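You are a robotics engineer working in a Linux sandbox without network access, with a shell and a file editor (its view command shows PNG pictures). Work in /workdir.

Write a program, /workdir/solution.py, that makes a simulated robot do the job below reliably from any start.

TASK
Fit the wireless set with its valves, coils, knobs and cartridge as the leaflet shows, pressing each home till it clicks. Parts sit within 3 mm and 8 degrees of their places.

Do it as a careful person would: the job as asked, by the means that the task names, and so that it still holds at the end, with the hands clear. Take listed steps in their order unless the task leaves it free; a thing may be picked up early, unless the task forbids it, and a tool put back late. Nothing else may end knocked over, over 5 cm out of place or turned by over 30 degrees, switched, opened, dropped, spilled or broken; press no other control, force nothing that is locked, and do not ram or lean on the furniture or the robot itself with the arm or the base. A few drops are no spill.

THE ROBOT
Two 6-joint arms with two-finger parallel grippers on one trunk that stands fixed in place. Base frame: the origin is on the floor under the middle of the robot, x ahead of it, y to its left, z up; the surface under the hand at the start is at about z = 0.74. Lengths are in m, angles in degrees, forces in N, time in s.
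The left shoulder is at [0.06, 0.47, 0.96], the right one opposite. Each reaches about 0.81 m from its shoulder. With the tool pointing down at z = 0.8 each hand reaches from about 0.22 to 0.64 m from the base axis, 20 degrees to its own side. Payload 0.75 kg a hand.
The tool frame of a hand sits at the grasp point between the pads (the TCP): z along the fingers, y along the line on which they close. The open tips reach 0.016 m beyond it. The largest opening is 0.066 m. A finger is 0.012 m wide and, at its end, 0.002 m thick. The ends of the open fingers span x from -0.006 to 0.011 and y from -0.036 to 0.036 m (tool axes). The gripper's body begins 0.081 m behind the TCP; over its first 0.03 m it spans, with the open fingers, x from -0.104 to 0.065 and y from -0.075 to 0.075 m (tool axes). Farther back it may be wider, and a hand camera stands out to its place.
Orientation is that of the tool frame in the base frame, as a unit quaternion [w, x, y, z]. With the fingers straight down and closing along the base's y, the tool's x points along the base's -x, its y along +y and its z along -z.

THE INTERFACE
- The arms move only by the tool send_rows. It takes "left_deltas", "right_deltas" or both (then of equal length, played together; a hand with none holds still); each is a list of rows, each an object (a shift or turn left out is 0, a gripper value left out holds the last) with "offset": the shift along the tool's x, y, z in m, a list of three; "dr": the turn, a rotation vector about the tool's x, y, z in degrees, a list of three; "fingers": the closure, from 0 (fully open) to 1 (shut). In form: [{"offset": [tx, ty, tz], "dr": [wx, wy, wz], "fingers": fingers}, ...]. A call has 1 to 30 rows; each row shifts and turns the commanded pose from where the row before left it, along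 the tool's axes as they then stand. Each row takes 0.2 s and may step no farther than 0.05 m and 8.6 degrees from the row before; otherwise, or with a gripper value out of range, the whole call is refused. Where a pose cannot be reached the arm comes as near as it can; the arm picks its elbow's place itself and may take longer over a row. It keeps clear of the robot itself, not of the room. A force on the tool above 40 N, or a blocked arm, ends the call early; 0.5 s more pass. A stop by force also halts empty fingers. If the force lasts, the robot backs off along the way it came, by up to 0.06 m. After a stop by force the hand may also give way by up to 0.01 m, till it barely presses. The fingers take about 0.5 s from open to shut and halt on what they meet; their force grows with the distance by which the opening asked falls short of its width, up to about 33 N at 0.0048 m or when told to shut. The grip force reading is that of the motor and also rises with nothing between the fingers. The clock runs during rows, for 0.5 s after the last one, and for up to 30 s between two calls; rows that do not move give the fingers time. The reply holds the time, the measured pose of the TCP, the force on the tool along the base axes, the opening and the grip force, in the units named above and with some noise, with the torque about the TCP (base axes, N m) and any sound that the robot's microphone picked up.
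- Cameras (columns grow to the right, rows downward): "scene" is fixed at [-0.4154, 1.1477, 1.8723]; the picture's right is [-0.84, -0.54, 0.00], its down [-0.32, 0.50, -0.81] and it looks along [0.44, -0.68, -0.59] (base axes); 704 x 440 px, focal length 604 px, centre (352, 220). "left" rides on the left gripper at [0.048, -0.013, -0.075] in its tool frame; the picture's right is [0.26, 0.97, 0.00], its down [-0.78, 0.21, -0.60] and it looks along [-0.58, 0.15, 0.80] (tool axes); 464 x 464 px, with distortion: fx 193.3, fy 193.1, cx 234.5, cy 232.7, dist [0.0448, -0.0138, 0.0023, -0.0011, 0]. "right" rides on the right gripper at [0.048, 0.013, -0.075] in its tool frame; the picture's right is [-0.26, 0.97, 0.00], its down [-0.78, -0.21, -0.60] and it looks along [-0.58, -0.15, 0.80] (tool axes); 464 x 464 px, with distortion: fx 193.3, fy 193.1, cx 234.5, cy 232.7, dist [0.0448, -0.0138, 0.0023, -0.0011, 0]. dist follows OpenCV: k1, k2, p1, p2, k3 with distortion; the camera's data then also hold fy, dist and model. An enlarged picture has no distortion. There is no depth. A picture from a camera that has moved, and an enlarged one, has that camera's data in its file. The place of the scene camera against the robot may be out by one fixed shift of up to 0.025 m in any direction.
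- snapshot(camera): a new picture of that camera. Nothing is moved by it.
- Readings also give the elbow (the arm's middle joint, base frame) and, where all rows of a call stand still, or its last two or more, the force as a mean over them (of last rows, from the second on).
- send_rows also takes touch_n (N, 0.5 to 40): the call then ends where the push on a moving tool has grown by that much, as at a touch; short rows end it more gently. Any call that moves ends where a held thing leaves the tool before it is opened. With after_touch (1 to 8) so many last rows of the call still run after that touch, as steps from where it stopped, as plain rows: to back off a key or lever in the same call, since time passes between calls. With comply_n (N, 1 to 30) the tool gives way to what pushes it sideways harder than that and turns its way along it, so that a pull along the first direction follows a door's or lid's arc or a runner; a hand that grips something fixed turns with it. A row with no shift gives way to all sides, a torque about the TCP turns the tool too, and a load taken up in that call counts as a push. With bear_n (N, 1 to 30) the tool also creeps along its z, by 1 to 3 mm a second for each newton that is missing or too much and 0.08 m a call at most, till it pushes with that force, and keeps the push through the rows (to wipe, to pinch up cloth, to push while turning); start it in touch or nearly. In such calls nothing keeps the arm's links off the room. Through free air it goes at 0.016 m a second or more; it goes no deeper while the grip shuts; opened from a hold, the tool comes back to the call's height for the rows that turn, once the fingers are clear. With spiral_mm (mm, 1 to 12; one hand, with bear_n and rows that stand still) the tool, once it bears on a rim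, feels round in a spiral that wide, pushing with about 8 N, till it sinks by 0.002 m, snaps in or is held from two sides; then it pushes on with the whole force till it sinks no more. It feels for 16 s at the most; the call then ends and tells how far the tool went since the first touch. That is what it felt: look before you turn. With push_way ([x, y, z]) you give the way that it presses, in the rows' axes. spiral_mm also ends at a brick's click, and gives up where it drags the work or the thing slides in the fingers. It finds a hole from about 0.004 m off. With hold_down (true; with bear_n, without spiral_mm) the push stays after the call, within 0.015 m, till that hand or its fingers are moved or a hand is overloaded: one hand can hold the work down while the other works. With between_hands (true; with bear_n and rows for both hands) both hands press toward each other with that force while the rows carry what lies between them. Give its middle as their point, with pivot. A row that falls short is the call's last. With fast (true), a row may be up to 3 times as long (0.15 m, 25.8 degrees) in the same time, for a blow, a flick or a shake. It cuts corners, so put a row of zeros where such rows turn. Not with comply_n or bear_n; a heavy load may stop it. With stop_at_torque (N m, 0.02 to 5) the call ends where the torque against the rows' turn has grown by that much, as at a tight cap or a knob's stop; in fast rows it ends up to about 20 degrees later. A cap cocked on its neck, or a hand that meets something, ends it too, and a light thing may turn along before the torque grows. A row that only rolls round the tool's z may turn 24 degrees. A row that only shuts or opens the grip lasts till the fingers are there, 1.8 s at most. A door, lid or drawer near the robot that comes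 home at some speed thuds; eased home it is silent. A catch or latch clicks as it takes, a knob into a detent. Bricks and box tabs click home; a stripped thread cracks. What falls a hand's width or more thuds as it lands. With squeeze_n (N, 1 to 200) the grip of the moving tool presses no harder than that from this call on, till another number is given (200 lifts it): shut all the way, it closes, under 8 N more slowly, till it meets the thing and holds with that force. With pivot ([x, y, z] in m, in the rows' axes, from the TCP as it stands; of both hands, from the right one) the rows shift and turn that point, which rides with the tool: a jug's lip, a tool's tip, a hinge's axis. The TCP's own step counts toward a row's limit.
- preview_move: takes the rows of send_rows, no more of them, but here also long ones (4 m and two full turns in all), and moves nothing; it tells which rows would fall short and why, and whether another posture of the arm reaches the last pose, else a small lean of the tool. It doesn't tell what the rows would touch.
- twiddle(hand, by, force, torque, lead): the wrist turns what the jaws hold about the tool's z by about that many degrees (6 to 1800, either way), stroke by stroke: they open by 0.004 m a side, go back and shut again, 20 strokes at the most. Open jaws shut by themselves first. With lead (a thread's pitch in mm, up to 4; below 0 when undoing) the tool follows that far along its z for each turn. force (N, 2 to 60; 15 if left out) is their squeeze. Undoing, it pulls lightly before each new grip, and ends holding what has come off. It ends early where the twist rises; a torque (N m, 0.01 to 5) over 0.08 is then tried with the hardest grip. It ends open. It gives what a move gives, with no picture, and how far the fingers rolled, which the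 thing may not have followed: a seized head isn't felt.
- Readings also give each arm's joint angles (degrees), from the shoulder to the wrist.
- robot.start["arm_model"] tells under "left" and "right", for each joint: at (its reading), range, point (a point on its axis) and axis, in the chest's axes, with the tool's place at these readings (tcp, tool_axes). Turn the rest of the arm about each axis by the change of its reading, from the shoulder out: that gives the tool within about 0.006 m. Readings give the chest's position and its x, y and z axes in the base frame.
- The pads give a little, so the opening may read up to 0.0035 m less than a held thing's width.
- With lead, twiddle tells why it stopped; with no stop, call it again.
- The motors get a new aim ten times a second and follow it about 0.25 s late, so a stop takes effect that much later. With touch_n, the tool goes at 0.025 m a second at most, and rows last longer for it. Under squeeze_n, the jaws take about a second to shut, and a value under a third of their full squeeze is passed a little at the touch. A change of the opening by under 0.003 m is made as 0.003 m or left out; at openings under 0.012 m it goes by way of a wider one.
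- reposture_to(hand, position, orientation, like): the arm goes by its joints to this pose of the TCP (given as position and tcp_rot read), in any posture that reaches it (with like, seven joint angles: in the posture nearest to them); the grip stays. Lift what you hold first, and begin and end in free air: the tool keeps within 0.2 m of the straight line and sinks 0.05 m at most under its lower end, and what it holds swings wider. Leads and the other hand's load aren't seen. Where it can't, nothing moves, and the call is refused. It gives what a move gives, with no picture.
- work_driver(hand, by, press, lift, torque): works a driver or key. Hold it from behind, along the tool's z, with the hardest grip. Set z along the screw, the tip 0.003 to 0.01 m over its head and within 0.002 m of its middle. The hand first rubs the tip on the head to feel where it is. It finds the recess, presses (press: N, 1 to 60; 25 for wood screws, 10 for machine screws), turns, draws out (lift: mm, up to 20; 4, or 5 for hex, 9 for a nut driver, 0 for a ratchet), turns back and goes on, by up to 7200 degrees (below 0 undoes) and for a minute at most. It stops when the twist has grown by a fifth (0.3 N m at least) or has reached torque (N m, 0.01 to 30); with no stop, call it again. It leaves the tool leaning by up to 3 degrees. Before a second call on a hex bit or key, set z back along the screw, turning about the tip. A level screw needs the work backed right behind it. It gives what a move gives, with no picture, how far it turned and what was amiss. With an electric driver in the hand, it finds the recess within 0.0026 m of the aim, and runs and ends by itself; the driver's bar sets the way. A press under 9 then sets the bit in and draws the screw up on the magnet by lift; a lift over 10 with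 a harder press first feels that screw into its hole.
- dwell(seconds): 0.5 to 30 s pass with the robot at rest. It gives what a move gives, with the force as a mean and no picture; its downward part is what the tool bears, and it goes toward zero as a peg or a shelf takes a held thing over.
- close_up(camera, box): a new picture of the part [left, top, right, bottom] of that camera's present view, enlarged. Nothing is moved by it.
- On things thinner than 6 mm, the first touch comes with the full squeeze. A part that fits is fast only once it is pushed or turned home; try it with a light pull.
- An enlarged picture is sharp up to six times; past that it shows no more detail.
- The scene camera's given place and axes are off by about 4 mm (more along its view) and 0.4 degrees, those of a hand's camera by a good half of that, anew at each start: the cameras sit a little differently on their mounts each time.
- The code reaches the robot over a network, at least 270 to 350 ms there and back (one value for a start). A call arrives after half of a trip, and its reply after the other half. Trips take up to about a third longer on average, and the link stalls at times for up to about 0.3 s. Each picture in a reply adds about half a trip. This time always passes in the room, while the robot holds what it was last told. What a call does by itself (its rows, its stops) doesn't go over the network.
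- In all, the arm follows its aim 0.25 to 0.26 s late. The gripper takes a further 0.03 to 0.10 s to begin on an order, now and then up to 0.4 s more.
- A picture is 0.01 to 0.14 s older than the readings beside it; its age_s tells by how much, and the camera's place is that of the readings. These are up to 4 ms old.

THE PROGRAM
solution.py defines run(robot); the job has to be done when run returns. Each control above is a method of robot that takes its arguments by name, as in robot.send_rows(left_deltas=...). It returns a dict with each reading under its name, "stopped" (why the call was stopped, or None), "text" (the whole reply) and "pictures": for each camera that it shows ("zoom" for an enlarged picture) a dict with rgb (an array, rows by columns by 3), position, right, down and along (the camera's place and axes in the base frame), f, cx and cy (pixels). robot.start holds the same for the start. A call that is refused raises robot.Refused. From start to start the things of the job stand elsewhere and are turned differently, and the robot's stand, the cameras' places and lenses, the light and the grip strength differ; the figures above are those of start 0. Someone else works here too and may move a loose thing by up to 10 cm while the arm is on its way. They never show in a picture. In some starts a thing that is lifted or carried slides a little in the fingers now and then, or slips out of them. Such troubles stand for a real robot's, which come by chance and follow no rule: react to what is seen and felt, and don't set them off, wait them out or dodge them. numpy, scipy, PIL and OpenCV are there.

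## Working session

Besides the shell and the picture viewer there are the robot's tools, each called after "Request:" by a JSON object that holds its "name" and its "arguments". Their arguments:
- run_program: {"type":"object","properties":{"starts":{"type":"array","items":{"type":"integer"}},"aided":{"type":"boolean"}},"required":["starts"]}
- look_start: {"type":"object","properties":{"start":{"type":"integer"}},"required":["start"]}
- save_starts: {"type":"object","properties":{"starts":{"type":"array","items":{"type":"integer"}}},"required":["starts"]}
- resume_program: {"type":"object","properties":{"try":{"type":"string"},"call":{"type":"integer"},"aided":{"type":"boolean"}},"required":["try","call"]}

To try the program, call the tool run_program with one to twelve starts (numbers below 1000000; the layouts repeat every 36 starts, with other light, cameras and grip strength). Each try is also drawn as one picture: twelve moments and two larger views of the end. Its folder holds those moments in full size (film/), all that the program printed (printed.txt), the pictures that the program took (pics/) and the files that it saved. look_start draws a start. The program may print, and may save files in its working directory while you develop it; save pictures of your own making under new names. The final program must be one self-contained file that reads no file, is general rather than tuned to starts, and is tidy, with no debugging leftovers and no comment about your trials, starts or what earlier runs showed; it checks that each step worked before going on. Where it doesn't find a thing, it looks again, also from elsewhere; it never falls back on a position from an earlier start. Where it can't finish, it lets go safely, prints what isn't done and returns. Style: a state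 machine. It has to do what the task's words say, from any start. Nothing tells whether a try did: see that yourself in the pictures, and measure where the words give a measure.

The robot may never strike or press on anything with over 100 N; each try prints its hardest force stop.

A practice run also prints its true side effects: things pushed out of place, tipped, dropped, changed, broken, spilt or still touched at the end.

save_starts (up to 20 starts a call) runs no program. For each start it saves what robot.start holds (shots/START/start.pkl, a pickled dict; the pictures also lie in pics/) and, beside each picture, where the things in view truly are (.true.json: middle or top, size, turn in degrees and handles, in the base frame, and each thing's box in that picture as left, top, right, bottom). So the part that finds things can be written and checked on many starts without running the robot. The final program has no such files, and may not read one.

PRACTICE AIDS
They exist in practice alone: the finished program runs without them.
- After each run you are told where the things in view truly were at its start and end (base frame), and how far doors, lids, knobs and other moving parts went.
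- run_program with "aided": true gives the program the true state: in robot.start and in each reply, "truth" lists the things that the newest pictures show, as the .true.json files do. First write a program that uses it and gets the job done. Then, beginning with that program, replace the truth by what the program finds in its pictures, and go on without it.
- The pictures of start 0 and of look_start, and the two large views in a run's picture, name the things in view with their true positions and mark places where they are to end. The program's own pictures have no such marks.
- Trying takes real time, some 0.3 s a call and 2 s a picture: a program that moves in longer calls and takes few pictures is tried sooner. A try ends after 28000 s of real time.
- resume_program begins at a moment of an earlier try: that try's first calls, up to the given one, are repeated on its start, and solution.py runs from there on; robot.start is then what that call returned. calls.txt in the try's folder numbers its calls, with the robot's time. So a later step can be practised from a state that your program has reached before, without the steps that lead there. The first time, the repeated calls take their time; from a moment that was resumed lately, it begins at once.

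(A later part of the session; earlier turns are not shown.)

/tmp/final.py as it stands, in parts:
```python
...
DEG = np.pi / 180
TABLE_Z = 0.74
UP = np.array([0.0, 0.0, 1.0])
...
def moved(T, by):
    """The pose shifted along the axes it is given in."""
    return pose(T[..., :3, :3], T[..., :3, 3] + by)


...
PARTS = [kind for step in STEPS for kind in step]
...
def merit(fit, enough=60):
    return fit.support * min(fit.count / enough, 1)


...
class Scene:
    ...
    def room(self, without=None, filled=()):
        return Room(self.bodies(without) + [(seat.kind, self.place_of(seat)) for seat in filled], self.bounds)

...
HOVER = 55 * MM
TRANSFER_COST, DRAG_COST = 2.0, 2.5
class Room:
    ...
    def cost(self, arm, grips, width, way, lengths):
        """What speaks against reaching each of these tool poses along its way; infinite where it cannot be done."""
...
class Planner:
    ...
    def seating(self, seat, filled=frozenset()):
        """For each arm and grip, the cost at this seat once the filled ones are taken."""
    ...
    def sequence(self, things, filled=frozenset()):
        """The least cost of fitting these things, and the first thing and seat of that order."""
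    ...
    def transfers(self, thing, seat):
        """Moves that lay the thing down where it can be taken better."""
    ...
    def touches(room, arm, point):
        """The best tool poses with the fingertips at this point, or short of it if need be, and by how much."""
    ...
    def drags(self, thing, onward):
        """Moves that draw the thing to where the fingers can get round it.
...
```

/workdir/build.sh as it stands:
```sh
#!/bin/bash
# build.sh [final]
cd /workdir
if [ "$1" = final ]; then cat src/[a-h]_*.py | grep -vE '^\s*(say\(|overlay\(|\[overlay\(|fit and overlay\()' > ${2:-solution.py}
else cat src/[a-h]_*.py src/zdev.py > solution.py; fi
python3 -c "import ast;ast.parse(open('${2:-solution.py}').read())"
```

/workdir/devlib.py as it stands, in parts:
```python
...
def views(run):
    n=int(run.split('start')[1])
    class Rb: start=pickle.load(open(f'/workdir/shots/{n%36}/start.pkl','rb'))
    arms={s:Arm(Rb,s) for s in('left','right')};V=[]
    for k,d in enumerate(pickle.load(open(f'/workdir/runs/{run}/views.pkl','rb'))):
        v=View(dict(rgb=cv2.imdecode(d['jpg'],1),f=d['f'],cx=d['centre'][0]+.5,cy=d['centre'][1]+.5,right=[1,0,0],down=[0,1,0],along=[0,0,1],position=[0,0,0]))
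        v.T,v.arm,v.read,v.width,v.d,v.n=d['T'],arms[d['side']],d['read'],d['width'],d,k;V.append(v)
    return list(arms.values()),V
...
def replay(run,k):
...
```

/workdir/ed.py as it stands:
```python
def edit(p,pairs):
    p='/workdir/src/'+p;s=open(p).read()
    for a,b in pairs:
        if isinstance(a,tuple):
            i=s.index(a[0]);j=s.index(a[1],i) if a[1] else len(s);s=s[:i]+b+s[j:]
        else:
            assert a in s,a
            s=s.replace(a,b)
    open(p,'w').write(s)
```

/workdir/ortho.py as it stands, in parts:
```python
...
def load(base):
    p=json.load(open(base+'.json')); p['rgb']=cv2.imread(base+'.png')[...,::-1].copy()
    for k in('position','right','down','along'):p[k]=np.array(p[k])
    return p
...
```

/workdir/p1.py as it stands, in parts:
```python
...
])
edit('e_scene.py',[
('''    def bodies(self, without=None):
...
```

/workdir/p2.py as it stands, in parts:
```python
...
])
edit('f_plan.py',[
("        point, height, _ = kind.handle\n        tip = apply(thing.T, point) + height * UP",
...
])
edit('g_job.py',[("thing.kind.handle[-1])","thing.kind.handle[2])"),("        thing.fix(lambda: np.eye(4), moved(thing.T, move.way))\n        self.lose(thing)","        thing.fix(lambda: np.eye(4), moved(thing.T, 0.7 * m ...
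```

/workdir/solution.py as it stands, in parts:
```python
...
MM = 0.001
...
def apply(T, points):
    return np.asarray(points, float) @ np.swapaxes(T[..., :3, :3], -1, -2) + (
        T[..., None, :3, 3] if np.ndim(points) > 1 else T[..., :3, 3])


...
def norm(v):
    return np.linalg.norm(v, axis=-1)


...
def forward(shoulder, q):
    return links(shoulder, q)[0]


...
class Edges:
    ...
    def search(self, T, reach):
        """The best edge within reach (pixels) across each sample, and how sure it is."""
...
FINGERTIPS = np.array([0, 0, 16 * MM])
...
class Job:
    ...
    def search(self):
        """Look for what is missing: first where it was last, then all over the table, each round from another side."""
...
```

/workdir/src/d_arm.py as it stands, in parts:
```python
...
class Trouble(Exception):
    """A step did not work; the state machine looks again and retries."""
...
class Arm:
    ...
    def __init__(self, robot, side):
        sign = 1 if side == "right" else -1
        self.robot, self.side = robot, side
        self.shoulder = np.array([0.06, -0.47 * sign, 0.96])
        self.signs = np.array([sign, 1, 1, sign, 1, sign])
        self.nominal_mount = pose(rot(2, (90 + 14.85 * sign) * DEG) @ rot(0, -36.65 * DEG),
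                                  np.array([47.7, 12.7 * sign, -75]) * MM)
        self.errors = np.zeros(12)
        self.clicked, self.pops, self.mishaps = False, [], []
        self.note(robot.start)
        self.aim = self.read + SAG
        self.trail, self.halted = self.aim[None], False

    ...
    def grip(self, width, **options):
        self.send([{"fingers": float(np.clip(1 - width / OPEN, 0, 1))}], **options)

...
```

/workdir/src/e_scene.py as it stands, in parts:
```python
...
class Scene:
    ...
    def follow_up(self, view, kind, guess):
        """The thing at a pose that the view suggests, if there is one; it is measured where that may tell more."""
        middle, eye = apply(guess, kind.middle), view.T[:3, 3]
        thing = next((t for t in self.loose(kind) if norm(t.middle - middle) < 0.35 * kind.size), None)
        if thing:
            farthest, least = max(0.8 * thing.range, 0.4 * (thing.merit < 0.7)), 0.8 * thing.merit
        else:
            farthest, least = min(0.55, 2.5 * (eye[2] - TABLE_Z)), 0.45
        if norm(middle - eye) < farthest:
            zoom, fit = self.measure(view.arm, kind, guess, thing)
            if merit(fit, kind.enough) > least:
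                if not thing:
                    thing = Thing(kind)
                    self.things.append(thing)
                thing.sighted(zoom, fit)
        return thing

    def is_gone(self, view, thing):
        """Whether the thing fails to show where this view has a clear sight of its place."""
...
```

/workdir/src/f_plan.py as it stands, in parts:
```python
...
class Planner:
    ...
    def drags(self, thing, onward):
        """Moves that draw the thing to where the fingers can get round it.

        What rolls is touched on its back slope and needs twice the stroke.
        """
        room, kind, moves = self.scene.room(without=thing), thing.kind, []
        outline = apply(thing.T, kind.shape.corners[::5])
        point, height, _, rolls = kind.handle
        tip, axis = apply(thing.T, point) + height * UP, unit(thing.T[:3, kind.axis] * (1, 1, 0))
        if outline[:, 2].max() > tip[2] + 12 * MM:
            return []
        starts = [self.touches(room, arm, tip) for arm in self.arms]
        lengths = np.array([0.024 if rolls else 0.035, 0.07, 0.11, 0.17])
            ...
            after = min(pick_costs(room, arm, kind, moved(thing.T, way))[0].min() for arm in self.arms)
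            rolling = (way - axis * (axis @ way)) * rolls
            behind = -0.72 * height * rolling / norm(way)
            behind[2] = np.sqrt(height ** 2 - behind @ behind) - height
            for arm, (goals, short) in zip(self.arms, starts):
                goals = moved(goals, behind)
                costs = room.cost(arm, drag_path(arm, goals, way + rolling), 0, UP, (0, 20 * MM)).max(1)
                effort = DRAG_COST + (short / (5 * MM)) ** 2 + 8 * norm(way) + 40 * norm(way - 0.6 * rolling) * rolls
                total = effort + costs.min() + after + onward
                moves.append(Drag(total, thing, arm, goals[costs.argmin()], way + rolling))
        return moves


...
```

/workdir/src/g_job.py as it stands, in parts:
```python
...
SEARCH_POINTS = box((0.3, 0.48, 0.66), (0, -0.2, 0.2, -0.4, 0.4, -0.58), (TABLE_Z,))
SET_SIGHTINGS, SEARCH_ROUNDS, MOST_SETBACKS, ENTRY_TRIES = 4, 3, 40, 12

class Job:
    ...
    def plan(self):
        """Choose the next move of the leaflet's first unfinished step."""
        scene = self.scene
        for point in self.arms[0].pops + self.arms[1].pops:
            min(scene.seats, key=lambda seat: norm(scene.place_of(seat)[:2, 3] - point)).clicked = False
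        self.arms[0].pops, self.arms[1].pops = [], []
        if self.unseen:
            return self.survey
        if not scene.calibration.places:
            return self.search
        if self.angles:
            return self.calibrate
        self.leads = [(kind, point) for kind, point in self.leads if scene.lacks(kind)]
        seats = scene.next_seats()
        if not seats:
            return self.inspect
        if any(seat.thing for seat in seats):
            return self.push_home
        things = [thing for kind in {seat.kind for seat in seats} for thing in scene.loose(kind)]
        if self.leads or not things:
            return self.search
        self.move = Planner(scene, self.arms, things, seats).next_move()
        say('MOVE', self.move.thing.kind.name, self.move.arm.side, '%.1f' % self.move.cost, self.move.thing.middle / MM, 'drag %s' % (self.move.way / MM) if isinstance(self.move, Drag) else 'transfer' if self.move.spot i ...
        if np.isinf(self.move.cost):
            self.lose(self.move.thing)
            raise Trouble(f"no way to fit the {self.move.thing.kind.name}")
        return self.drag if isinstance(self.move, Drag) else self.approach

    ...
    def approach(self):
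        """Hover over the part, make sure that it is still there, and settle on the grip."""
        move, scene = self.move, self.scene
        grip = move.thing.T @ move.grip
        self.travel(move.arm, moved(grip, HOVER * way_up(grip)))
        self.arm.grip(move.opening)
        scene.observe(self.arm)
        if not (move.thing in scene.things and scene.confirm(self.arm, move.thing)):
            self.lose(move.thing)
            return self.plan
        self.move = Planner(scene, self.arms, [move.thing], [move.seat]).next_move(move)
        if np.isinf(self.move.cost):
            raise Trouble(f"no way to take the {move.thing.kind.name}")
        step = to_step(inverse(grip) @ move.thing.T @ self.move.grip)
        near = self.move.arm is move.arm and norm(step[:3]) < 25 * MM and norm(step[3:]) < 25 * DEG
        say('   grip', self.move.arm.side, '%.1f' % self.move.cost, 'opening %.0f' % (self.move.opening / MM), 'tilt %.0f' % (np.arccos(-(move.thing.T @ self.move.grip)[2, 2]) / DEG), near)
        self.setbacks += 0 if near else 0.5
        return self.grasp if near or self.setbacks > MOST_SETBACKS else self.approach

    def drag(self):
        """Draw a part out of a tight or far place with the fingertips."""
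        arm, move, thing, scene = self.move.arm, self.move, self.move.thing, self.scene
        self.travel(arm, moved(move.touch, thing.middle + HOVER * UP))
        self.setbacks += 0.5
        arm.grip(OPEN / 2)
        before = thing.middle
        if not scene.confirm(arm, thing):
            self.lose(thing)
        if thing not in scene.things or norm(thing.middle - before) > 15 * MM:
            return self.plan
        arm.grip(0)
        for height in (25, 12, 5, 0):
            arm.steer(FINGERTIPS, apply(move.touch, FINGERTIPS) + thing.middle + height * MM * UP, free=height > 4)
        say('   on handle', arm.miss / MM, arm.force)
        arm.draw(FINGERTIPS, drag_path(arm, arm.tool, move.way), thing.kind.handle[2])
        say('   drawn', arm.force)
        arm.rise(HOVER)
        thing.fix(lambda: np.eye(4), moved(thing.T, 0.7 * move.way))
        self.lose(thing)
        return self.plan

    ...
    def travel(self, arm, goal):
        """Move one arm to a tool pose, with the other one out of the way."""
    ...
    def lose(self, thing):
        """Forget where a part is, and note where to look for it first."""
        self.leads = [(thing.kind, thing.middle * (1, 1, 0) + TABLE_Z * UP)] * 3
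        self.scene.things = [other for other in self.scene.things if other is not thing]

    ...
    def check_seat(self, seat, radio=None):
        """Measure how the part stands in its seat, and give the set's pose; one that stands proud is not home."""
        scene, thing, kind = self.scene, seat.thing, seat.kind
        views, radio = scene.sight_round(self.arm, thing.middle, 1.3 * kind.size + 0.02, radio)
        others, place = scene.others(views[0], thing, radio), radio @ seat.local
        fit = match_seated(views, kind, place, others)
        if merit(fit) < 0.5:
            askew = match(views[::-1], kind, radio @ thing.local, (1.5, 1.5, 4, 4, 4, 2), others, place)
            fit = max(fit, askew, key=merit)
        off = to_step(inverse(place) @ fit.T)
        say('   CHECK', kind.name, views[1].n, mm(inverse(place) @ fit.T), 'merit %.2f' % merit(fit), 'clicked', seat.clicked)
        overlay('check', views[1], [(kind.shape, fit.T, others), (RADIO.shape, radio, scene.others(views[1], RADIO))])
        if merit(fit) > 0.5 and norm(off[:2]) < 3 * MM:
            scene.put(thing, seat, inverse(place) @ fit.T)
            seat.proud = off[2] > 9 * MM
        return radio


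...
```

```bash
cd /workdir && cp v/solution_043.py solution.py && python3 - <<'EOF'
import pickle,numpy as np,sys,re,glob
exec(open('solution.py').read().split('# ---- development hooks')[0])
np.set_printoptions(precision=0,suppress=True,linewidth=170)
num=lambda s:np.array([float(x) for x in s.split()])
for run in ['033_start9','038_start9','039_start21','040_start32','043_start45']:
    M=pickle.load(open(f'runs/{run}/moves.pkl','rb'));V=pickle.load(open(f'runs/{run}/views.pkl','rb'))
    L=open(f'runs/{run}/trace.txt').read().splitlines()
    mv=[(i,l) for i,l in enumerate(L) if l.startswith('MOVE knob')];seen=0
    for k,(i,l) in enumerate(mv):
        if 'drag' not in l: continue
        t0=float(re.search(r't=(\d+)',L[i+1])[1]);side=l.split()[2]
        n=[int(x.split()[1]) for x in L[i:i+6] if 'measure' in x]
        if not n: continue
        err=V[n[0]]['errors'];sh=np.array([0.06,0.47 if side=='left' else -0.47,0.96])
        ms=[m for m in M if m['t']>t0 and m['side']==side]
        j=[a for a,m in enumerate(ms) if 'draw' in m['names']]
        if not j: continue
        T=forward(sh,ms[j[0]-1]['read']+err[:6]);T2=forward(sh,ms[j[0]]['read']+err[:6])
        p=num(re.search(r'\[(.*?)\]',l)[1]);q=num(re.search(r'\[(.*?)\]',mv[k+1][1])[1])
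        key=(side,tuple((T[:3,1]*3).round()))
        if key!=seen or norm(q-p)>8: print(run,side,'z',T[:3,2]*100,'y',T[:3,1]*100,'x',T[:3,0]*100,'tip',apply(T,FINGERTIPS)/MM-p,apply(T2,FINGERTIPS)/MM-p,'got',(q-p)[:2])
        seen=key
EOF
```

```text
033_start9 left z [ 48. -47. -74.] y [ 52. -53.  67.] x [71. 71.  1.] tip [ 15. -13.  15.] [-0. 51. 13.] got [ 16. -11.]
033_start9 left z [ 48. -47. -74.] y [ 52. -53.  67.] x [71. 71.  1.] tip [-1. -3. 14.] [-16.  61.  12.] got [-17.  64.]
038_start9 left z [ 46. -59. -66.] y [ 41. -52.  75.] x [79. 62. -0.] tip [ 0.  1. 12.] [-18.  73.  -4.] got [-15.   9.]
038_start9 left z [ 43. -59. -68.] y [ 39. -56.  73.] x [81. 58.  1.] tip [ 1.  0. 12.] [-15.  63.  11.] got [-30.  64.]
039_start21 left z [ 60. -45. -66.] y [ 49. -44.  75.] x [63. 78.  4.] tip [ 2. -3. 17.] [-40.  61.  -0.] got [-5.  1.]
040_start32 left z [ 26. -56. -79.] y [-94. -34.  -7.] x [ 23. -76.  61.] tip [ 4.  2. 13.] [ 18. 103.  12.] got [ 13. 105.]
043_start45 left z [ 39. -64. -67.] y [ 20. -65.  74.] x [90. 42. 13.] tip [-1.  4. 13.] [-21.  74.  -5.] got [ 1. -0.]
043_start45 left z [ 39. -64. -66.] y [92. 33. 23.] x [ -7.  69. -72.] tip [ 0.  3. 17.] [-18.  75.   1.] got [ 0. -0.]
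043_start45 left z [ 38. -66. -65.] y [91. 12. 40.] x [ 18.  74. -65.] tip [-0.  3. 17.] [-20.  74.  -0.] got [0. 0.]
043_start45 left z [ 38. -64. -67.] y [ 21. -65.  73.] x [90. 42. 11.] tip [-1.  6. 12.] [-17.  80.  -6.] got [-1.  1.]
043_start45 left z [ 39. -64. -66.] y [92. 33. 22.] x [ -8.  69. -72.] tip [ 2.  2. 17.] [-18.  73.  -2.] got [-0. -0.]
043_start45 left z [ 38. -64. -67.] y [ 21. -65.  73.] x [90. 42. 12.] tip [-1.  5. 13.] [-21.  77.  -4.] got [-0.  1.]
043_start45 left z [ 38. -70. -60.] y [92. 24. 31.] x [  7.  67. -74.] tip [ 2.  4. 17.] [-15.  75.  -1.] got [ 1. -3.]
043_start45 left z [ 39. -63. -67.] y [ 20. -65.  73.] x [90. 42. 13.] tip [-1.  5. 12.] [-19.  76.  -5.] got [-1.  1.]
043_start45 left z [ 41. -64. -65.] y [91. 33. 24.] x [ -6.  69. -72.] tip [ 1.  2. 18.] [-19.  74.  -0.] got [-0. -0.]
043_start45 left z [ 35. -66. -66.] y [-94. -25. -25.] x [  0. -71.  71.] tip [ 2.  6. 13.] [ 8. 78. -7.] got [ 0. -0.]
043_start45 left z [ 34. -66. -67.] y [94. 24. 24.] x [  0.  71. -71.] tip [ 1.  3. 17.] [-17.  77.  -1.] got [0. 0.]
043_start45 left z [ 35. -67. -66.] y [-94. -25. -24.] x [  0. -70.  71.] tip [ 1.  6. 12.] [ 6. 77. -8.] got [-0.  0.]
043_start45 left z [ 35. -67. -66.] y [94. 24. 26.] x [  2.  70. -71.] tip [ 0.  2. 18.] [ 6. 74. -4.] got [0. 0.]
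043_start45 left z [ 35. -66. -66.] y [-94. -25. -25.] x [  1. -71.  71.] tip [ 2.  6. 13.] [-17.  76.  -4.] got [ 0. -1.]
043_start45 left z [ 34. -67. -65.] y [94. 24. 25.] x [  1.  70. -72.] tip [ 2.  3. 18.] [-18.  78.  -1.] got [ 0. -0.]
043_start45 left z [ 35. -66. -67.] y [-94. -25. -24.] x [  1. -71.  71.] tip [ 1.  6. 13.] [-17.  77.  -4.] got [-0.  0.]
043_start45 left z [ 36. -67. -65.] y [93. 26. 26.] x [  0.  70. -72.] tip [ 1.  3. 18.] [-20.  74.  -1.] got [-1. -0.]
043_start45 left z [ 33. -66. -67.] y [-94. -24. -23.] x [  1. -71.  71.] tip [ 2.  7. 13.] [-16.  80.  -3.] got [0. 0.]
043_start45 left z [ 33. -67. -66.] y [94. 23. 23.] x [  0.  70. -71.] tip [ 3.  3. 18.] [-15.  76.  -1.] got [0. 0.]
043_start45 left z [ 35. -66. -67.] y [-94. -25. -24.] x [  1. -71.  70.] tip [ 1.  5. 13.] [-17.  77.  -4.] got [ 0. -1.]
043_start45 left z [ 35. -67. -65.] y [94. 25. 26.] x [  1.  70. -71.] tip [ 2.  3. 17.] [-16.  74.   0.] got [0. 0.]
043_start45 left z [ 31. -66. -68.] y [-95. -23. -21.] x [  2. -72.  70.] tip [ 1.  6. 13.] [ 7. 78. -5.] got [0. 0.]
043_start45 left z [ 35. -67. -66.] y [94. 25. 25.] x [  0.  70. -71.] tip [ 1.  3. 17.] [ 5. 74. -4.] got [ 0. -0.]
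043_start45 left z [ 34. -66. -67.] y [-94. -24. -24.] x [  0. -71.  71.] tip [ 1.  6. 13.] [-17.  79.  -4.] got [-0. -0.]
043_start45 left z [ 34. -67. -66.] y [94. 24. 24.] x [  1.  70. -71.] tip [ 1.  4. 18.] [-17.  76.  -2.] got [0. 0.]
043_start45 left z [ 35. -66. -66.] y [-94. -24. -24.] x [  0. -71.  71.] tip [ 1.  5. 12.] [-29. 156.  -1.] got [0. 2.]
043_start45 left z [ 38. -68. -63.] y [93. 26. 28.] x [  2.  69. -73.] tip [ 2. -0. 17.] [-16.  72.   0.] got [-1. -3.]
043_start45 left z [ 33. -66. -67.] y [-94. -24. -23.] x [  1. -71.  71.] tip [ 2.  6. 13.] [-17.  77.  -5.] got [0. 0.]
043_start45 left z [ 35. -67. -65.] y [93. 25. 26.] x [  1.  70. -71.] tip [ 2.  4. 18.] [-17.  76.   0.] got [ 0. -0.]
043_start45 left z [ 34. -66. -67.] y [-94. -25. -24.] x [  1. -71.  71.] tip [ 2.  6. 13.] [-16.  78.  -4.] got [0. 0.]
043_start45 left z [ 35. -67. -66.] y [94. 25. 24.] x [ -0.  70. -71.] tip [ 4.  4. 18.] [ 9. 77. -1.] got [1. 0.]
043_start45 left z [ 35. -67. -66.] y [-94. -25. -24.] x [  0. -70.  71.] tip [ 1.  5. 13.] [-20.  76.  -5.] got [-0. -0.]
043_start45 left z [ 33. -72. -62.] y [94. 20. 27.] x [  7.  67. -74.] tip [ 3.  4. 18.] [-28. 150.   3.] got [1. 2.]
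043_start45 left z [ 34. -66. -67.] y [-94. -24. -24.] x [  0. -71.  71.] tip [ 1.  5. 13.] [-23. 117.  -2.] got [ 1. -3.]
043_start45 left z [ 37. -67. -64.] y [93. 26. 27.] x [  1.  70. -72.] tip [ 2. -0. 18.] [-17.  70.   1.] got [ 0. -3.]
043_start45 left z [ 32. -71. -63.] y [-94. -19. -27.] x [ -7. -68.  73.] tip [ 2.  6. 13.] [-23. 118.  -3.] got [-1. -0.]
043_start45 left z [ 33. -72. -61.] y [94. 20. 27.] x [  7.  67. -74.] tip [ 4.  4. 18.] [-26. 151.   3.] got [1. 2.]
043_start45 left z [ 32. -71. -63.] y [-94. -20. -26.] x [ -5. -68.  73.] tip [ 2.  6. 13.] [ 9. 75. -7.] got [-1. -1.]
043_start45 left z [ 33. -72. -61.] y [94. 20. 27.] x [  7.  67. -74.] tip [ 4.  4. 18.] [10. 77. -3.] got [1. 1.]
043_start45 left z [ 33. -70. -63.] y [-94. -21. -27.] x [ -6. -68.  73.] tip [ 2.  5. 13.] [ 7. 77. -5.] got [-1. -0.]
043_start45 left z [ 32. -71. -62.] y [95. 19. 27.] x [  7.  67. -73.] tip [ 1.  4. 19.] [-31. 150.   4.] got [0. 4.]
043_start45 left z [ 33. -71. -62.] y [-94. -19. -27.] x [ -8. -68.  73.] tip [ 0.  6. 14.] [-31. 157.   0.] got [0. 3.]
043_start45 left z [ 37. -67. -65.] y [93. 25. 27.] x [  2.  70. -71.] tip [ 1.  0. 17.] [-17.  74.  -1.] got [ 0. -3.]
043_start45 left z [ 37. -70. -61.] y [-93. -23. -29.] x [ -6. -68.  73.] tip [ 0.  6. 13.] [-19.  76.  -4.] got [0. 0.]
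043_start45 left z [ 38. -71. -59.] y [92. 23. 31.] x [  9.  66. -74.] tip [ 1.  4. 17.] [ 6. 74. -5.] got [-0. -0.]
043_start45 left z [ 33. -71. -63.] y [-94. -20. -27.] x [ -6. -68.  73.] tip [ 2.  6. 13.] [-24. 116.  -3.] got [-1. -0.]
043_start45 left z [ 34. -72. -61.] y [94. 20. 28.] x [  8.  67. -74.] tip [ 4.  3. 17.] [-16.  75.  -3.] got [ 1. -0.]
043_start45 left z [ 32. -71. -63.] y [-94. -19. -27.] x [ -7. -68.  73.] tip [ 1.  5. 13.] [ 7. 78. -7.] got [-0. -0.]
043_start45 left z [ 32. -71. -62.] y [94. 19. 28.] x [  8.  67. -73.] tip [ 1.  3. 18.] [ 5. 74. -3.] got [ 1. -0.]
043_start45 left z [ 37. -70. -61.] y [-93. -23. -30.] x [ -7. -67.  74.] tip [ 1.  6. 13.] [-17.  78.  -6.] got [0. 0.]
043_start45 left z [ 36. -71. -60.] y [93. 22. 30.] x [  8.  67. -74.] tip [ 3.  4. 17.] [ 8. 76. -5.] got [-2. -3.]
043_start45 left z [ 33. -71. -62.] y [-94. -20. -28.] x [ -7. -68.  73.] tip [ 1.  4. 12.] [ 5. 75. -6.] got [-0. -3.]
043_start45 left z [ 31. -69. -65.] y [95. 22. 22.] x [  1.  69. -72.] tip [-1.  6. 17.] [-20.  80.  -1.] got [-0.  0.]
043_start45 left z [ 34. -66. -67.] y [-94. -20. -28.] x [ -5. -72.  69.] tip [ 1.  4. 12.] [-18.  76.  -4.] got [-0. -2.]
043_start45 left z [ 30. -69. -66.] y [95. 19. 23.] x [  3.  69. -72.] tip [-2.  5. 18.] [ 2. 77. -3.] got [-1.  0.]
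043_start45 left z [ 34. -71. -62.] y [-94. -20. -28.] x [ -7. -67.  74.] tip [ 1.  3. 13.] [ 6. 75. -8.] got [ 0. -3.]
043_start45 left z [ 30. -72. -63.] y [95. 17. 26.] x [  8.  68. -73.] tip [-3.  7. 17.] [-33. 152.   4.] got [0. 2.]
043_start45 left z [ 33. -71. -62.] y [-94. -21. -27.] x [ -7. -67.  74.] tip [ 2.  5. 12.] [-28. 151.  -1.] got [-1.  2.]
043_start45 left z [ 32. -68. -66.] y [94. 19. 27.] x [  6.  71. -70.] tip [ 3.  0. 17.] [ 9. 73. -3.] got [ 0. -3.]
043_start45 left z [ 30. -72. -63.] y [-95. -18. -26.] x [ -7. -67.  74.] tip [-3.  7. 13.] [-33. 154.  -1.] got [0. 2.]
043_start45 left z [ 32. -72. -62.] y [94. 19. 28.] x [  9.  67. -74.] tip [ 0.  0. 18.] [ 4. 73. -4.] got [-0. -3.]
043_start45 left z [ 30. -72. -63.] y [-95. -18. -25.] x [ -7. -67.  74.] tip [-2.  9. 13.] [ 3. 82. -8.] got [0. 0.]
043_start45 left z [ 29. -72. -63.] y [-96. -17. -25.] x [ -7. -67.  74.] tip [-2.  9. 13.] [ 4. 83. -7.] got [ 0. -0.]
043_start45 left z [ 28. -72. -63.] y [96. 16. 24.] x [  7.  67. -74.] tip [-2.  6. 17.] [ 4. 79. -2.] got [-0. -0.]
043_start45 left z [ 31. -72. -62.] y [95. 18. 26.] x [  7.  67. -74.] tip [-1.  5. 18.] [-20.  76.   0.] got [0. 0.]
043_start45 left z [ 31. -67. -68.] y [-95. -17. -26.] x [ -6. -73.  69.] tip [-2.  7. 14.] [-30. 153.   0.] got [-0.  3.]
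043_start45 left z [ 33. -71. -62.] y [94. 20. 28.] x [  8.  67. -74.] tip [ 2. -0. 17.] [-18.  71.   1.] got [ 0. -3.]
043_start45 left z [ 31. -66. -68.] y [-95. -18. -25.] x [ -4. -73.  69.] tip [-2.  9. 13.] [-21.  81.  -3.] got [ 0. -0.]
043_start45 left z [ 31. -67. -68.] y [95. 18. 26.] x [  5.  72. -69.] tip [-1.  7. 18.] [ 6. 81. -2.] got [0. 1.]
043_start45 left z [ 31. -72. -62.] y [-95. -19. -25.] x [ -7. -67.  74.] tip [-2.  9. 12.] [-20.  84.  -6.] got [-0. -1.]
043_start45 left z [ 30. -67. -68.] y [-95. -16. -26.] x [ -7. -72.  69.] tip [-2.  7. 13.] [ 2. 78. -7.] got [1. 0.]
043_start45 left z [ 31. -67. -67.] y [-95. -18. -26.] x [ -5. -72.  69.] tip [-1.  8. 12.] [-20.  81.  -7.] got [-1. -0.]
043_start45 left z [ 32. -67. -67.] y [95. 19. 27.] x [  5.  71. -70.] tip [-2.  4. 18.] [ 1. 75. -2.] got [-0. -0.]
043_start45 left z [ 31. -66. -68.] y [-95. -19. -25.] x [ -4. -72.  69.] tip [-1.  8. 16.] [ 2. 81. -3.] got [1. 0.]
043_start45 left z [ 31. -67. -67.] y [95. 17. 26.] x [  6.  72. -69.] tip [-2.  5. 17.] [-19.  79.  -1.] got [-0.  0.]
043_start45 left z [ 29. -71. -64.] y [-95. -18. -24.] x [ -6. -68.  73.] tip [-1. 10. 13.] [ 4. 80. -6.] got [1. 0.]
043_start45 left z [ 29. -72. -63.] y [95. 17. 25.] x [  8.  67. -74.] tip [-1.  5. 18.] [-19.  75.  -0.] got [ 1. -1.]
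043_start45 left z [ 33. -71. -63.] y [94. 20. 27.] x [  7.  68. -73.] tip [-1.  5. 18.] [ 3. 78. -2.] got [-0. -0.]
043_start45 left z [ 34. -71. -62.] y [-94. -21. -27.] x [ -6. -67.  74.] tip [-2.  8. 13.] [ 2. 79. -5.] got [ 0. -0.]
043_start45 left z [ 33. -71. -62.] y [94. 20. 27.] x [  7.  67. -74.] tip [ 0.  6. 17.] [-19.  78.   1.] got [ 0. -0.]
043_start45 left z [ 33. -71. -62.] y [-94. -20. -27.] x [ -6. -68.  73.] tip [-1.  8. 13.] [ 4. 79. -7.] got [ 0. -0.]
043_start45 left z [ 32. -72. -62.] y [94. 20. 27.] x [  7.  67. -74.] tip [-2.  6. 18.] [ 3. 78. -4.] got [0. 0.]
043_start45 left z [ 32. -71. -63.] y [-94. -19. -26.] x [ -7. -68.  73.] tip [-3.  8. 13.] [-23.  79.  -4.] got [ 0. -0.]
043_start45 left z [ 32. -71. -62.] y [95. 19. 26.] x [  7.  67. -74.] tip [-2.  6. 18.] [-20.  79.   1.] got [ 0. -0.]
043_start45 left z [ 31. -67. -68.] y [-95. -18. -26.] x [ -5. -72.  69.] tip [-6. 10. 13.] [-26.  81.  -4.] got [1. 0.]
043_start45 left z [ 32. -72. -62.] y [94. 18. 27.] x [  8.  67. -74.] tip [-2.  6. 18.] [-21.  79.   1.] got [ 0. -0.]
043_start45 left z [ 30. -71. -63.] y [-95. -18. -25.] x [ -7. -68.  73.] tip [-5. 10. 13.] [ 1. 81. -6.] got [-0. -0.]
043_start45 left z [ 31. -72. -62.] y [95. 18. 27.] x [  8.  67. -74.] tip [-3.  8. 18.] [ 1. 82. -2.] got [1. 0.]
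043_start45 left z [ 36. -70. -61.] y [-93. -30. -20.] x [  5. -64.  76.] tip [-3.  9. 12.] [-22.  81.  -5.] got [-0. -1.]
043_start45 left z [ 33. -71. -62.] y [94. 19. 28.] x [  8.  68. -73.] tip [-6.  9. 18.] [-26.  81.  -2.] got [-0. -0.]
043_start45 left z [ 31. -73. -61.] y [-95. -22. -21.] x [ -2. -64.  76.] tip [-5. 13. 13.] [-24.  84.  -3.] got [0. 0.]
043_start45 left z [ 32. -71. -62.] y [94. 19. 27.] x [  8.  68. -73.] tip [-5.  8. 18.] [-24.  79.  -1.] got [ 2. -3.]
043_start45 left z [ 35. -71. -61.] y [93. 34. 14.] x [-10.  62. -78.] tip [-5. 12. 19.] [-31. 121.   3.] got [-2.  1.]
043_start45 left z [ 28. -76. -59.] y [95. 12. 30.] x [ 16.  64. -75.] tip [-6. 12. 18.] [-23.  85.  -0.] got [ 3. -1.]
043_start45 left z [ 35. -71. -61.] y [94. 30. 19.] x [ -5.  64. -77.] tip [-4.  8. 18.] [  9. 120.  -1.] got [-0.  0.]
043_start45 right z [ 31.  62. -72.] y [ -9. -74. -67.] x [ 95. -27.  17.] tip [ 1. -1. 13.] [  8. -61.  13.] got [  7. -65.]
```

```bash
cd /workdir && cat t8.py; sed -n 160,205p src/c_models.py
```

```text
from devlib import *
devlib=sys.modules['devlib']
run=sys.argv[1]
for k in map(int,sys.argv[2:]):
    arms,sc,P=replay(run,k)
    print('plan',k,'bounds',sc.bounds,'place',sc.calibration.places,'err',[a.errors[:6]/DEG for a in arms])
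    print([(t.kind.name,(t.middle/MM).round()) for t in sc.things if t.kind is LEAFLET])
    for t in P.things: print(' pick',t.kind.name,P.picks[t][:,0].min((1,2)))
    for s in P.seats:
        for f in [frozenset()]+[frozenset([o]) for o in P.seats if o is not s]:
            c=P.seating(s,f)[:,0];print(' seat',s.kind.name,len(f),c.min(1),np.isfinite(c).sum(1))
    print(P.sequence(P.things))
    _,t,s=P.sequence(P.things);print([(m.arm.side,round(m.cost,1)) for m in P.transfers(t,s)])
    catch: how far aside it may land and still go in; mouth: how deep it sinks before the seat resists.
    axis: the one that has to keep its direction; push_width: the opening for pushing it home from above.
    symmetry: the turns that leave it the same; spins: those that only the solids marks tell apart.
    steady, askew: the turns in which it may come to rest after a fall, on a flat or on an edge of something.
    tell: the point that then gives it away, its usual height, and the colour there.
    grips: (turn of the tool, held point, its depth along the fingers, the width there, cost at the seat).
    balls: cover it while it is carried.
    handle: (point, height of the fingertips over it, their push, whether it rolls) for drawing it along the table.
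    """

    def __init__(self, *basics, seats, travel, symmetry, steady, askew, tell, grips, balls, handle,
                 spins=np.eye(4)[None], marks=slice(0, 0), tip=0, push_width=0, catch=1.5, mouth=0, axis=2, **options):
        super().__init__(*basics, pitch=4 * MM, **options)
        self.seats, self.travel, self.catch, self.axis = pose(p=np.array(seats) * MM), travel * MM, catch * MM, axis
        self.tip, self.top, self.push_width = tip * MM * UP, self.shape.corners[:, 2].max() * UP, push_width * MM
        self.symmetry, self.spins, self.marks, self.steady, self.askew = pose(symmetry), spins, marks, steady, askew
        self.tell, self.tell_height, self.tell_colour = np.array(tell[0]) * MM, tell[1] * MM, tell[2]
        self.balls, self.handle, self.mouth = np.array(balls, float) * MM, handle, mouth * MM
        R, point, depth, width, cost = (np.array(column, float) for column in zip(*grips))
        self.grips = self.symmetry[:, None] @ pose(R, (point - R[..., 2] * depth[:, None]) * MM)
        self.widths, self.costs = width * MM, cost
        slants = np.arccos(R[np.isfinite(cost), axis, 2])
        self.slants = slants.min() - 9 * DEG, slants.max() + 7 * DEG


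def leaning(lean, R=np.eye(3)):
    return R @ rot(1, -lean * DEG) @ DOWN


def carrying(R=np.eye(3)):
    """Turns of the tool over a part that lies on its side, with the camera at either end."""
    return [leaning(lean, R) @ rot(2, half_turn) for lean in range(45, 136, 15) for half_turn in (0, np.pi)]


def block_kind(name, length, breadth, height, face, places=(), pins=()):
    """A wooden holder; face is the height of its broad top."""
    x, y = length / 2, breadth / 2
    solids = [(box((-x, x), (-y, y), (0, face)), WOOD, 0), (box((-x, x), (-y, y), (face, face + 0.03)), PINE, 1)]
    holes = [(dot((at + a, b), 2.7, face + 0.03), HOLE, 1) for at in places for a, b in pins]
    return Kind(name, Shape(solids + holes), [slab((-x, x), (-y, y), (0, height))],
                [("pale", rim(x - 6, y - 6, face)), ("table", rim(x + 10, y + 10, face))], range(0, 180, 6),
                pitch=np.clip(breadth / 9, 4, 8) * MM, least=0.45, enough=np.clip(length, 60, 150))


def coil_kind(name, colour, colour_class):
    ring, flat, held = np.array([0, 0, 41.5]), turns(1, 91), (-2, 0, 41.5)
```

```bash
cd /workdir && grep -n "def replay" -A16 devlib.py; cat > /tmp/q.py <<'EOF'
import sys;sys.path.insert(0,'/workdir')
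from devlib import *
np.set_printoptions(precision=1,suppress=True)
arms,sc,P=replay('043_start45',2)
for t in P.things: print(' pick',t.middle/MM,P.picks[t][:,0].min((1,2)))
_,t,s=P.sequence(P.things)
ms=P.drags(t,TRANSFER_COST+P.seating(s).min())
for a in arms:
    for m in sorted([m for m in ms if m.arm is a],key=lambda m:m.cost)[:4]: print(a.side,'%.1f'%m.cost,m.way/MM,'tilt %.0f'%(np.arccos(-m.touch[2,2])/DEG))
print([(m.arm.side,round(m.cost,1)) for m in P.transfers(t,s)])
# how far could the fingertips reach
for a in arms:
    g,short=P.touches(sc.room(without=t),a,t.middle+11.5*MM*UP);c=sc.room(without=t).cost(a,g,0,UP,(0,.02,HOVER));print(a.side,short,c.min(),np.arccos(-g[c.argmin(),2,2])/DEG)
EOF
python3 /tmp/q.py
```

```text
40:def replay(run,k):
41-    D=pickle.load(open(f'/workdir/runs/{run}/plans.pkl','rb'))[k];n=int(run.split('start')[1]);KN={k.name:k for k in KINDS}
42-    class Rb: start=pickle.load(open(f'/workdir/shots/{n%36}/start.pkl','rb'))
43-    arms=[Arm(Rb,s) for s in('left','right')];sc=Scene(arms);sc.bounds=D['bounds'];sc.calibration.places=[D['place']]
44-    for a,(e,r,m) in zip(arms,D['arms']): a.errors,a.read,a.mishaps=e,r,m
45-    for name,T,s in D['things']:
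46-        t=Thing(KN[name]);t.fix(lambda:np.eye(4),T);sc.things.append(t)
47-        if s is not None: t.seat=sc.seats[s];t.seat.thing=t
48-    for s,h in zip(sc.seats,D['home']): s.home=h
49-    return arms,sc,Planner(sc,arms,[sc.things[i] for i in D['pick']],[sc.seats[i] for i in D['seats']])
50-def shift(x=0.0,y=0.0,z=0.0): return pose(p=(x,y,z))
51-View.project=lambda self,points: self.pixels(apply(inverse(self.T), points))Traceback (most recent call last):
  File "/tmp/q.py", line 4, in <module>
    arms,sc,P=replay('043_start45',2)
              ~~~~~~^^^^^^^^^^^^^^^^^
  File "/workdir/devlib.py", line 48, in replay
    for s,h in zip(sc.seats,D['home']): s.home=h
                                        ^^^^^^
AttributeError: property 'home' of 'Seat' object has no setter
```

```bash
cd /workdir && sed -i 's/s.home=h/s.clicked=h/' devlib.py && python3 /tmp/q.py
```

```text
 pick [604.3  -0.5 750. ] [6.4 inf]
 pick [ 250.5 -106.3  750.2] [0. 0.]
left 5.7 [-12.2  68.9   0. ] tilt 48
left 5.8 [12.2 68.9  0. ] tilt 50
left 6.0 [-19.1 108.3   0. ] tilt 50
left 6.0 [ 19.1 108.3   0. ] tilt 50
right 8.9 [ 12.2 -68.9   0. ] tilt 43
right 12.3 [  6.1 -34.5   0. ] tilt 43
right 16.2 [ 17.5 -30.3   0. ] tilt 43
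right 17.0 [-12.2 -68.9   0. ] tilt 38
[('left', np.float64(8.6))]
left 0.0 0.5577957546334574 48.313012385072845
right 0.0 1.0891484502067874 43.46948726099748
```

```bash
cd /workdir && python3 - <<'EOF'
from ed import edit
edit('d_arm.py',[('''        self.clicked, self.pops, self.mishaps = False, [], []
''','''        self.clicked, self.pops, self.mishaps, self.drags = False, [], [], []
''')])
edit('f_plan.py',[('''        What rolls is touched on its back slope and needs twice the stroke.
''','''        What rolls is touched on its back slope and needs twice the stroke. An arm is loath to try where it has failed.
'''),
('''                total = effort + costs.min() + after + onward
''','''                failures = sum(norm(place - thing.middle) < 15 * MM for place in arm.drags)
                total = effort + 2 * failures + costs.min() + after + onward
''')])
edit('e_scene.py',[(('''        if thing:
            farthest, least = max(''','''        if norm(middle - eye) < farthest:'''),'''        if not thing:
            farthest, least = min(0.55, 2.5 * (eye[2] - TABLE_Z)), 0.45
        elif norm(middle - eye) < 0.8 * thing.range:
            farthest, least = np.inf, 0.8 * thing.merit
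        else:
            farthest, least = 0.4 * (thing.merit < 0.7), thing.merit
''')])
edit('g_job.py',[('''        self.arms[0].pops, self.arms[1].pops = [], []
''','''        self.arms[0].pops, self.arms[1].pops = [], []
        if self.setbacks >= MOST_SETBACKS:
            raise Trouble("too many setbacks")
'''),
('''        self.travel(arm, moved(move.touch, thing.middle + HOVER * UP))
        self.setbacks += 0.5
''','''        self.travel(arm, moved(move.touch, thing.middle + HOVER * UP))
'''),
('''        arm.grip(0)
        for height in (25, 12, 5, 0):
''','''        arm.grip(0)
        arm.drags.append(thing.middle)
        for height in (25, 12, 5, 0):
'''),
('''        self.leads = [(thing.kind, thing.middle * (1, 1, 0) + TABLE_Z * UP)] * 3
''','''        self.setbacks += 0.5
        self.leads = [(thing.kind, thing.middle * (1, 1, 0) + TABLE_Z * UP)] * 3
'''),
('''            seat.proud = off[2] > 9 * MM
''','''            seat.proud = off[2] > 9 * MM and merit(fit) > 0.65
'''),
("SET_SIGHTINGS, SEARCH_ROUNDS, MOST_SETBACKS, ENTRY_TRIES = 4, 3, 40, 12","SET_SIGHTINGS, SEARCH_ROUNDS, MOST_SETBACKS, ENTRY_TRIES = 4, 3, 50, 12")])
EOF
grep -n "def follow_up" -A24 src/e_scene.py; sed -n 108,132p src/g_job.py
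```

```text
217:    def follow_up(self, view, kind, guess):
218-        """The thing at a pose that the view suggests, if there is one; it is measured where that may tell more."""
219-        middle, eye = apply(guess, kind.middle), view.T[:3, 3]
220-        thing = next((t for t in self.loose(kind) if norm(t.middle - middle) < 0.35 * kind.size), None)
221-        if not thing:
222-            farthest, least = min(0.55, 2.5 * (eye[2] - TABLE_Z)), 0.45
223-        elif norm(middle - eye) < 0.8 * thing.range:
224-            farthest, least = np.inf, 0.8 * thing.merit
225-        else:
226-            farthest, least = 0.4 * (thing.merit < 0.7), thing.merit
227-        if norm(middle - eye) < farthest:
228-            zoom, fit = self.measure(view.arm, kind, guess, thing)
229-            if merit(fit, kind.enough) > least:
230-                if not thing:
231-                    thing = Thing(kind)
232-                    self.things.append(thing)
233-                thing.sighted(zoom, fit)
234-        return thing
235-
236-    def is_gone(self, view, thing):
237-        """Whether the thing fails to show where this view has a clear sight of its place."""
238-        names, points = thing.kind.probes[0]
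239-        if norm(thing.middle - view.T[:3, 3]) > 0.3:
240-            return False
241-        layer = np.where(view.covered(self.others(view, thing)), 1, view.likeness(names))
        move, scene = self.move, self.scene
        grip = move.thing.T @ move.grip
        self.travel(move.arm, moved(grip, HOVER * way_up(grip)))
        self.arm.grip(move.opening)
        scene.observe(self.arm)
        if not (move.thing in scene.things and scene.confirm(self.arm, move.thing)):
            self.lose(move.thing)
            return self.plan
        self.move = Planner(scene, self.arms, [move.thing], [move.seat]).next_move(move)
        if np.isinf(self.move.cost):
            raise Trouble(f"no way to take the {move.thing.kind.name}")
        step = to_step(inverse(grip) @ move.thing.T @ self.move.grip)
        near = self.move.arm is move.arm and norm(step[:3]) < 25 * MM and norm(step[3:]) < 25 * DEG
        say('   grip', self.move.arm.side, '%.1f' % self.move.cost, 'opening %.0f' % (self.move.opening / MM), 'tilt %.0f' % (np.arccos(-(move.thing.T @ self.move.grip)[2, 2]) / DEG), near)
        self.setbacks += 0 if near else 0.5
        return self.grasp if near or self.setbacks > MOST_SETBACKS else self.approach

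    def drag(self):
        """Draw a part out of a tight or far place with the fingertips."""
        arm, move, thing, scene = self.move.arm, self.move, self.move.thing, self.scene
        self.travel(arm, moved(move.touch, thing.middle + HOVER * UP))
        arm.grip(OPEN / 2)
        before = thing.middle
        if not scene.confirm(arm, thing):
            self.lose(thing)
```

```bash
cd /workdir && python3 - <<'EOF'
from ed import edit
edit('e_scene.py',[(('''        if not thing:
            farthest, least = min(0.55''','''        if norm(middle - eye) < farthest:'''),'''        if thing:
            farthest = max(0.8 * thing.range, 0.4 * (thing.merit < 0.7))
            least = thing.merit * (0.8 if kind in PARTS or norm(middle - eye) < 0.8 * thing.range else 1)
        else:
            farthest, least = min(0.55, 2.5 * (eye[2] - TABLE_Z)), 0.45
''')])
EOF
./build.sh && ./build.sh final /tmp/final.py && python3 lint.py /tmp/final.py; awk 'length>120' /tmp/final.py
sed -n 1,60p runs/043_start45/trace.txt | grep -n "valve \|bounds" | cut -c1-120 | head -20; grep -A14 "^bounds" runs/043_start45/trace.txt | tail -16 | cut -c1-100
```

```text
4:bounds [ 170.  830. -700.  500.]
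11:  measure 5 valve block [497.7 128.1 752.2] merit 0.30 
12:  measure 6 valve block [679.4 -51.4 751.6] merit 0.49 
17:  measure 11 valve [ 586.3 -163.9  754.7] merit 0.79 
18:  measure 12 valve [ 631.1 -135.6  755.6] merit 0.32 
19:  measure 13 valve [587.  -11.  759.7] merit 0.03 
20:  measure 14 valve [ 641.7 -173.9  756.7] merit 0.04 
21:bounds [ 170.   882.5 -700.   437.5]
26:  measure 17 valve block [487.9 125.2 753. ] merit 0.30 
27:  measure 18 valve block [481.9 227.2 752.2] merit 0.08 
31:bounds [ 170.   882.5 -700.   442.5]
36:  measure 24 valve block [469.2 133.5 752.7] merit 0.28 
41:  measure 29 valve [360.9 254.  758.2] merit 0.03 
42:bounds [ 170.   882.5 -700.   437.5]
51:  measure 36 valve [ 645.2 -120.9  755.8] merit 0.06 
52:  measure 37 valve [ 642.3 -166.8  756.1] merit 0.05 
53:bounds [ 177.5  882.5 -700.   437.5]
60:  measure 42 valve block [501.4 135.3 751.3] merit 0.38 
--
bounds [ 177.5  882.5 -742.5  437.5] 
   coil block [496.8 163.4 751.9] 1.00 
   valve block [ 560.5 -493.1  752.6] 1.00 
   knob [604.3  -0.5 750. ] 0.88 
   cartridge rest [ 378.3 -445.5  743.3] 0.88 
   leaflet [ 769.  -146.9  875.7] 0.86 
   valve [ 382.4 -593.9  755.9] 0.85 
   red coil [371.1 277.4 750.6] 0.82 
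   valve [ 605.  -153.5  753.9] 0.79 
   cartridge [ 616.4 -253.   743.3] 0.74 
   green coil [291.9 122.8 749.6] 0.71 
   knob [ 250.5 -106.3  750.2] 0.60
STATE plan t=121
  planner 0
MOVE cartridge right 1.2 [ 616.4 -253.   743.3] 
```

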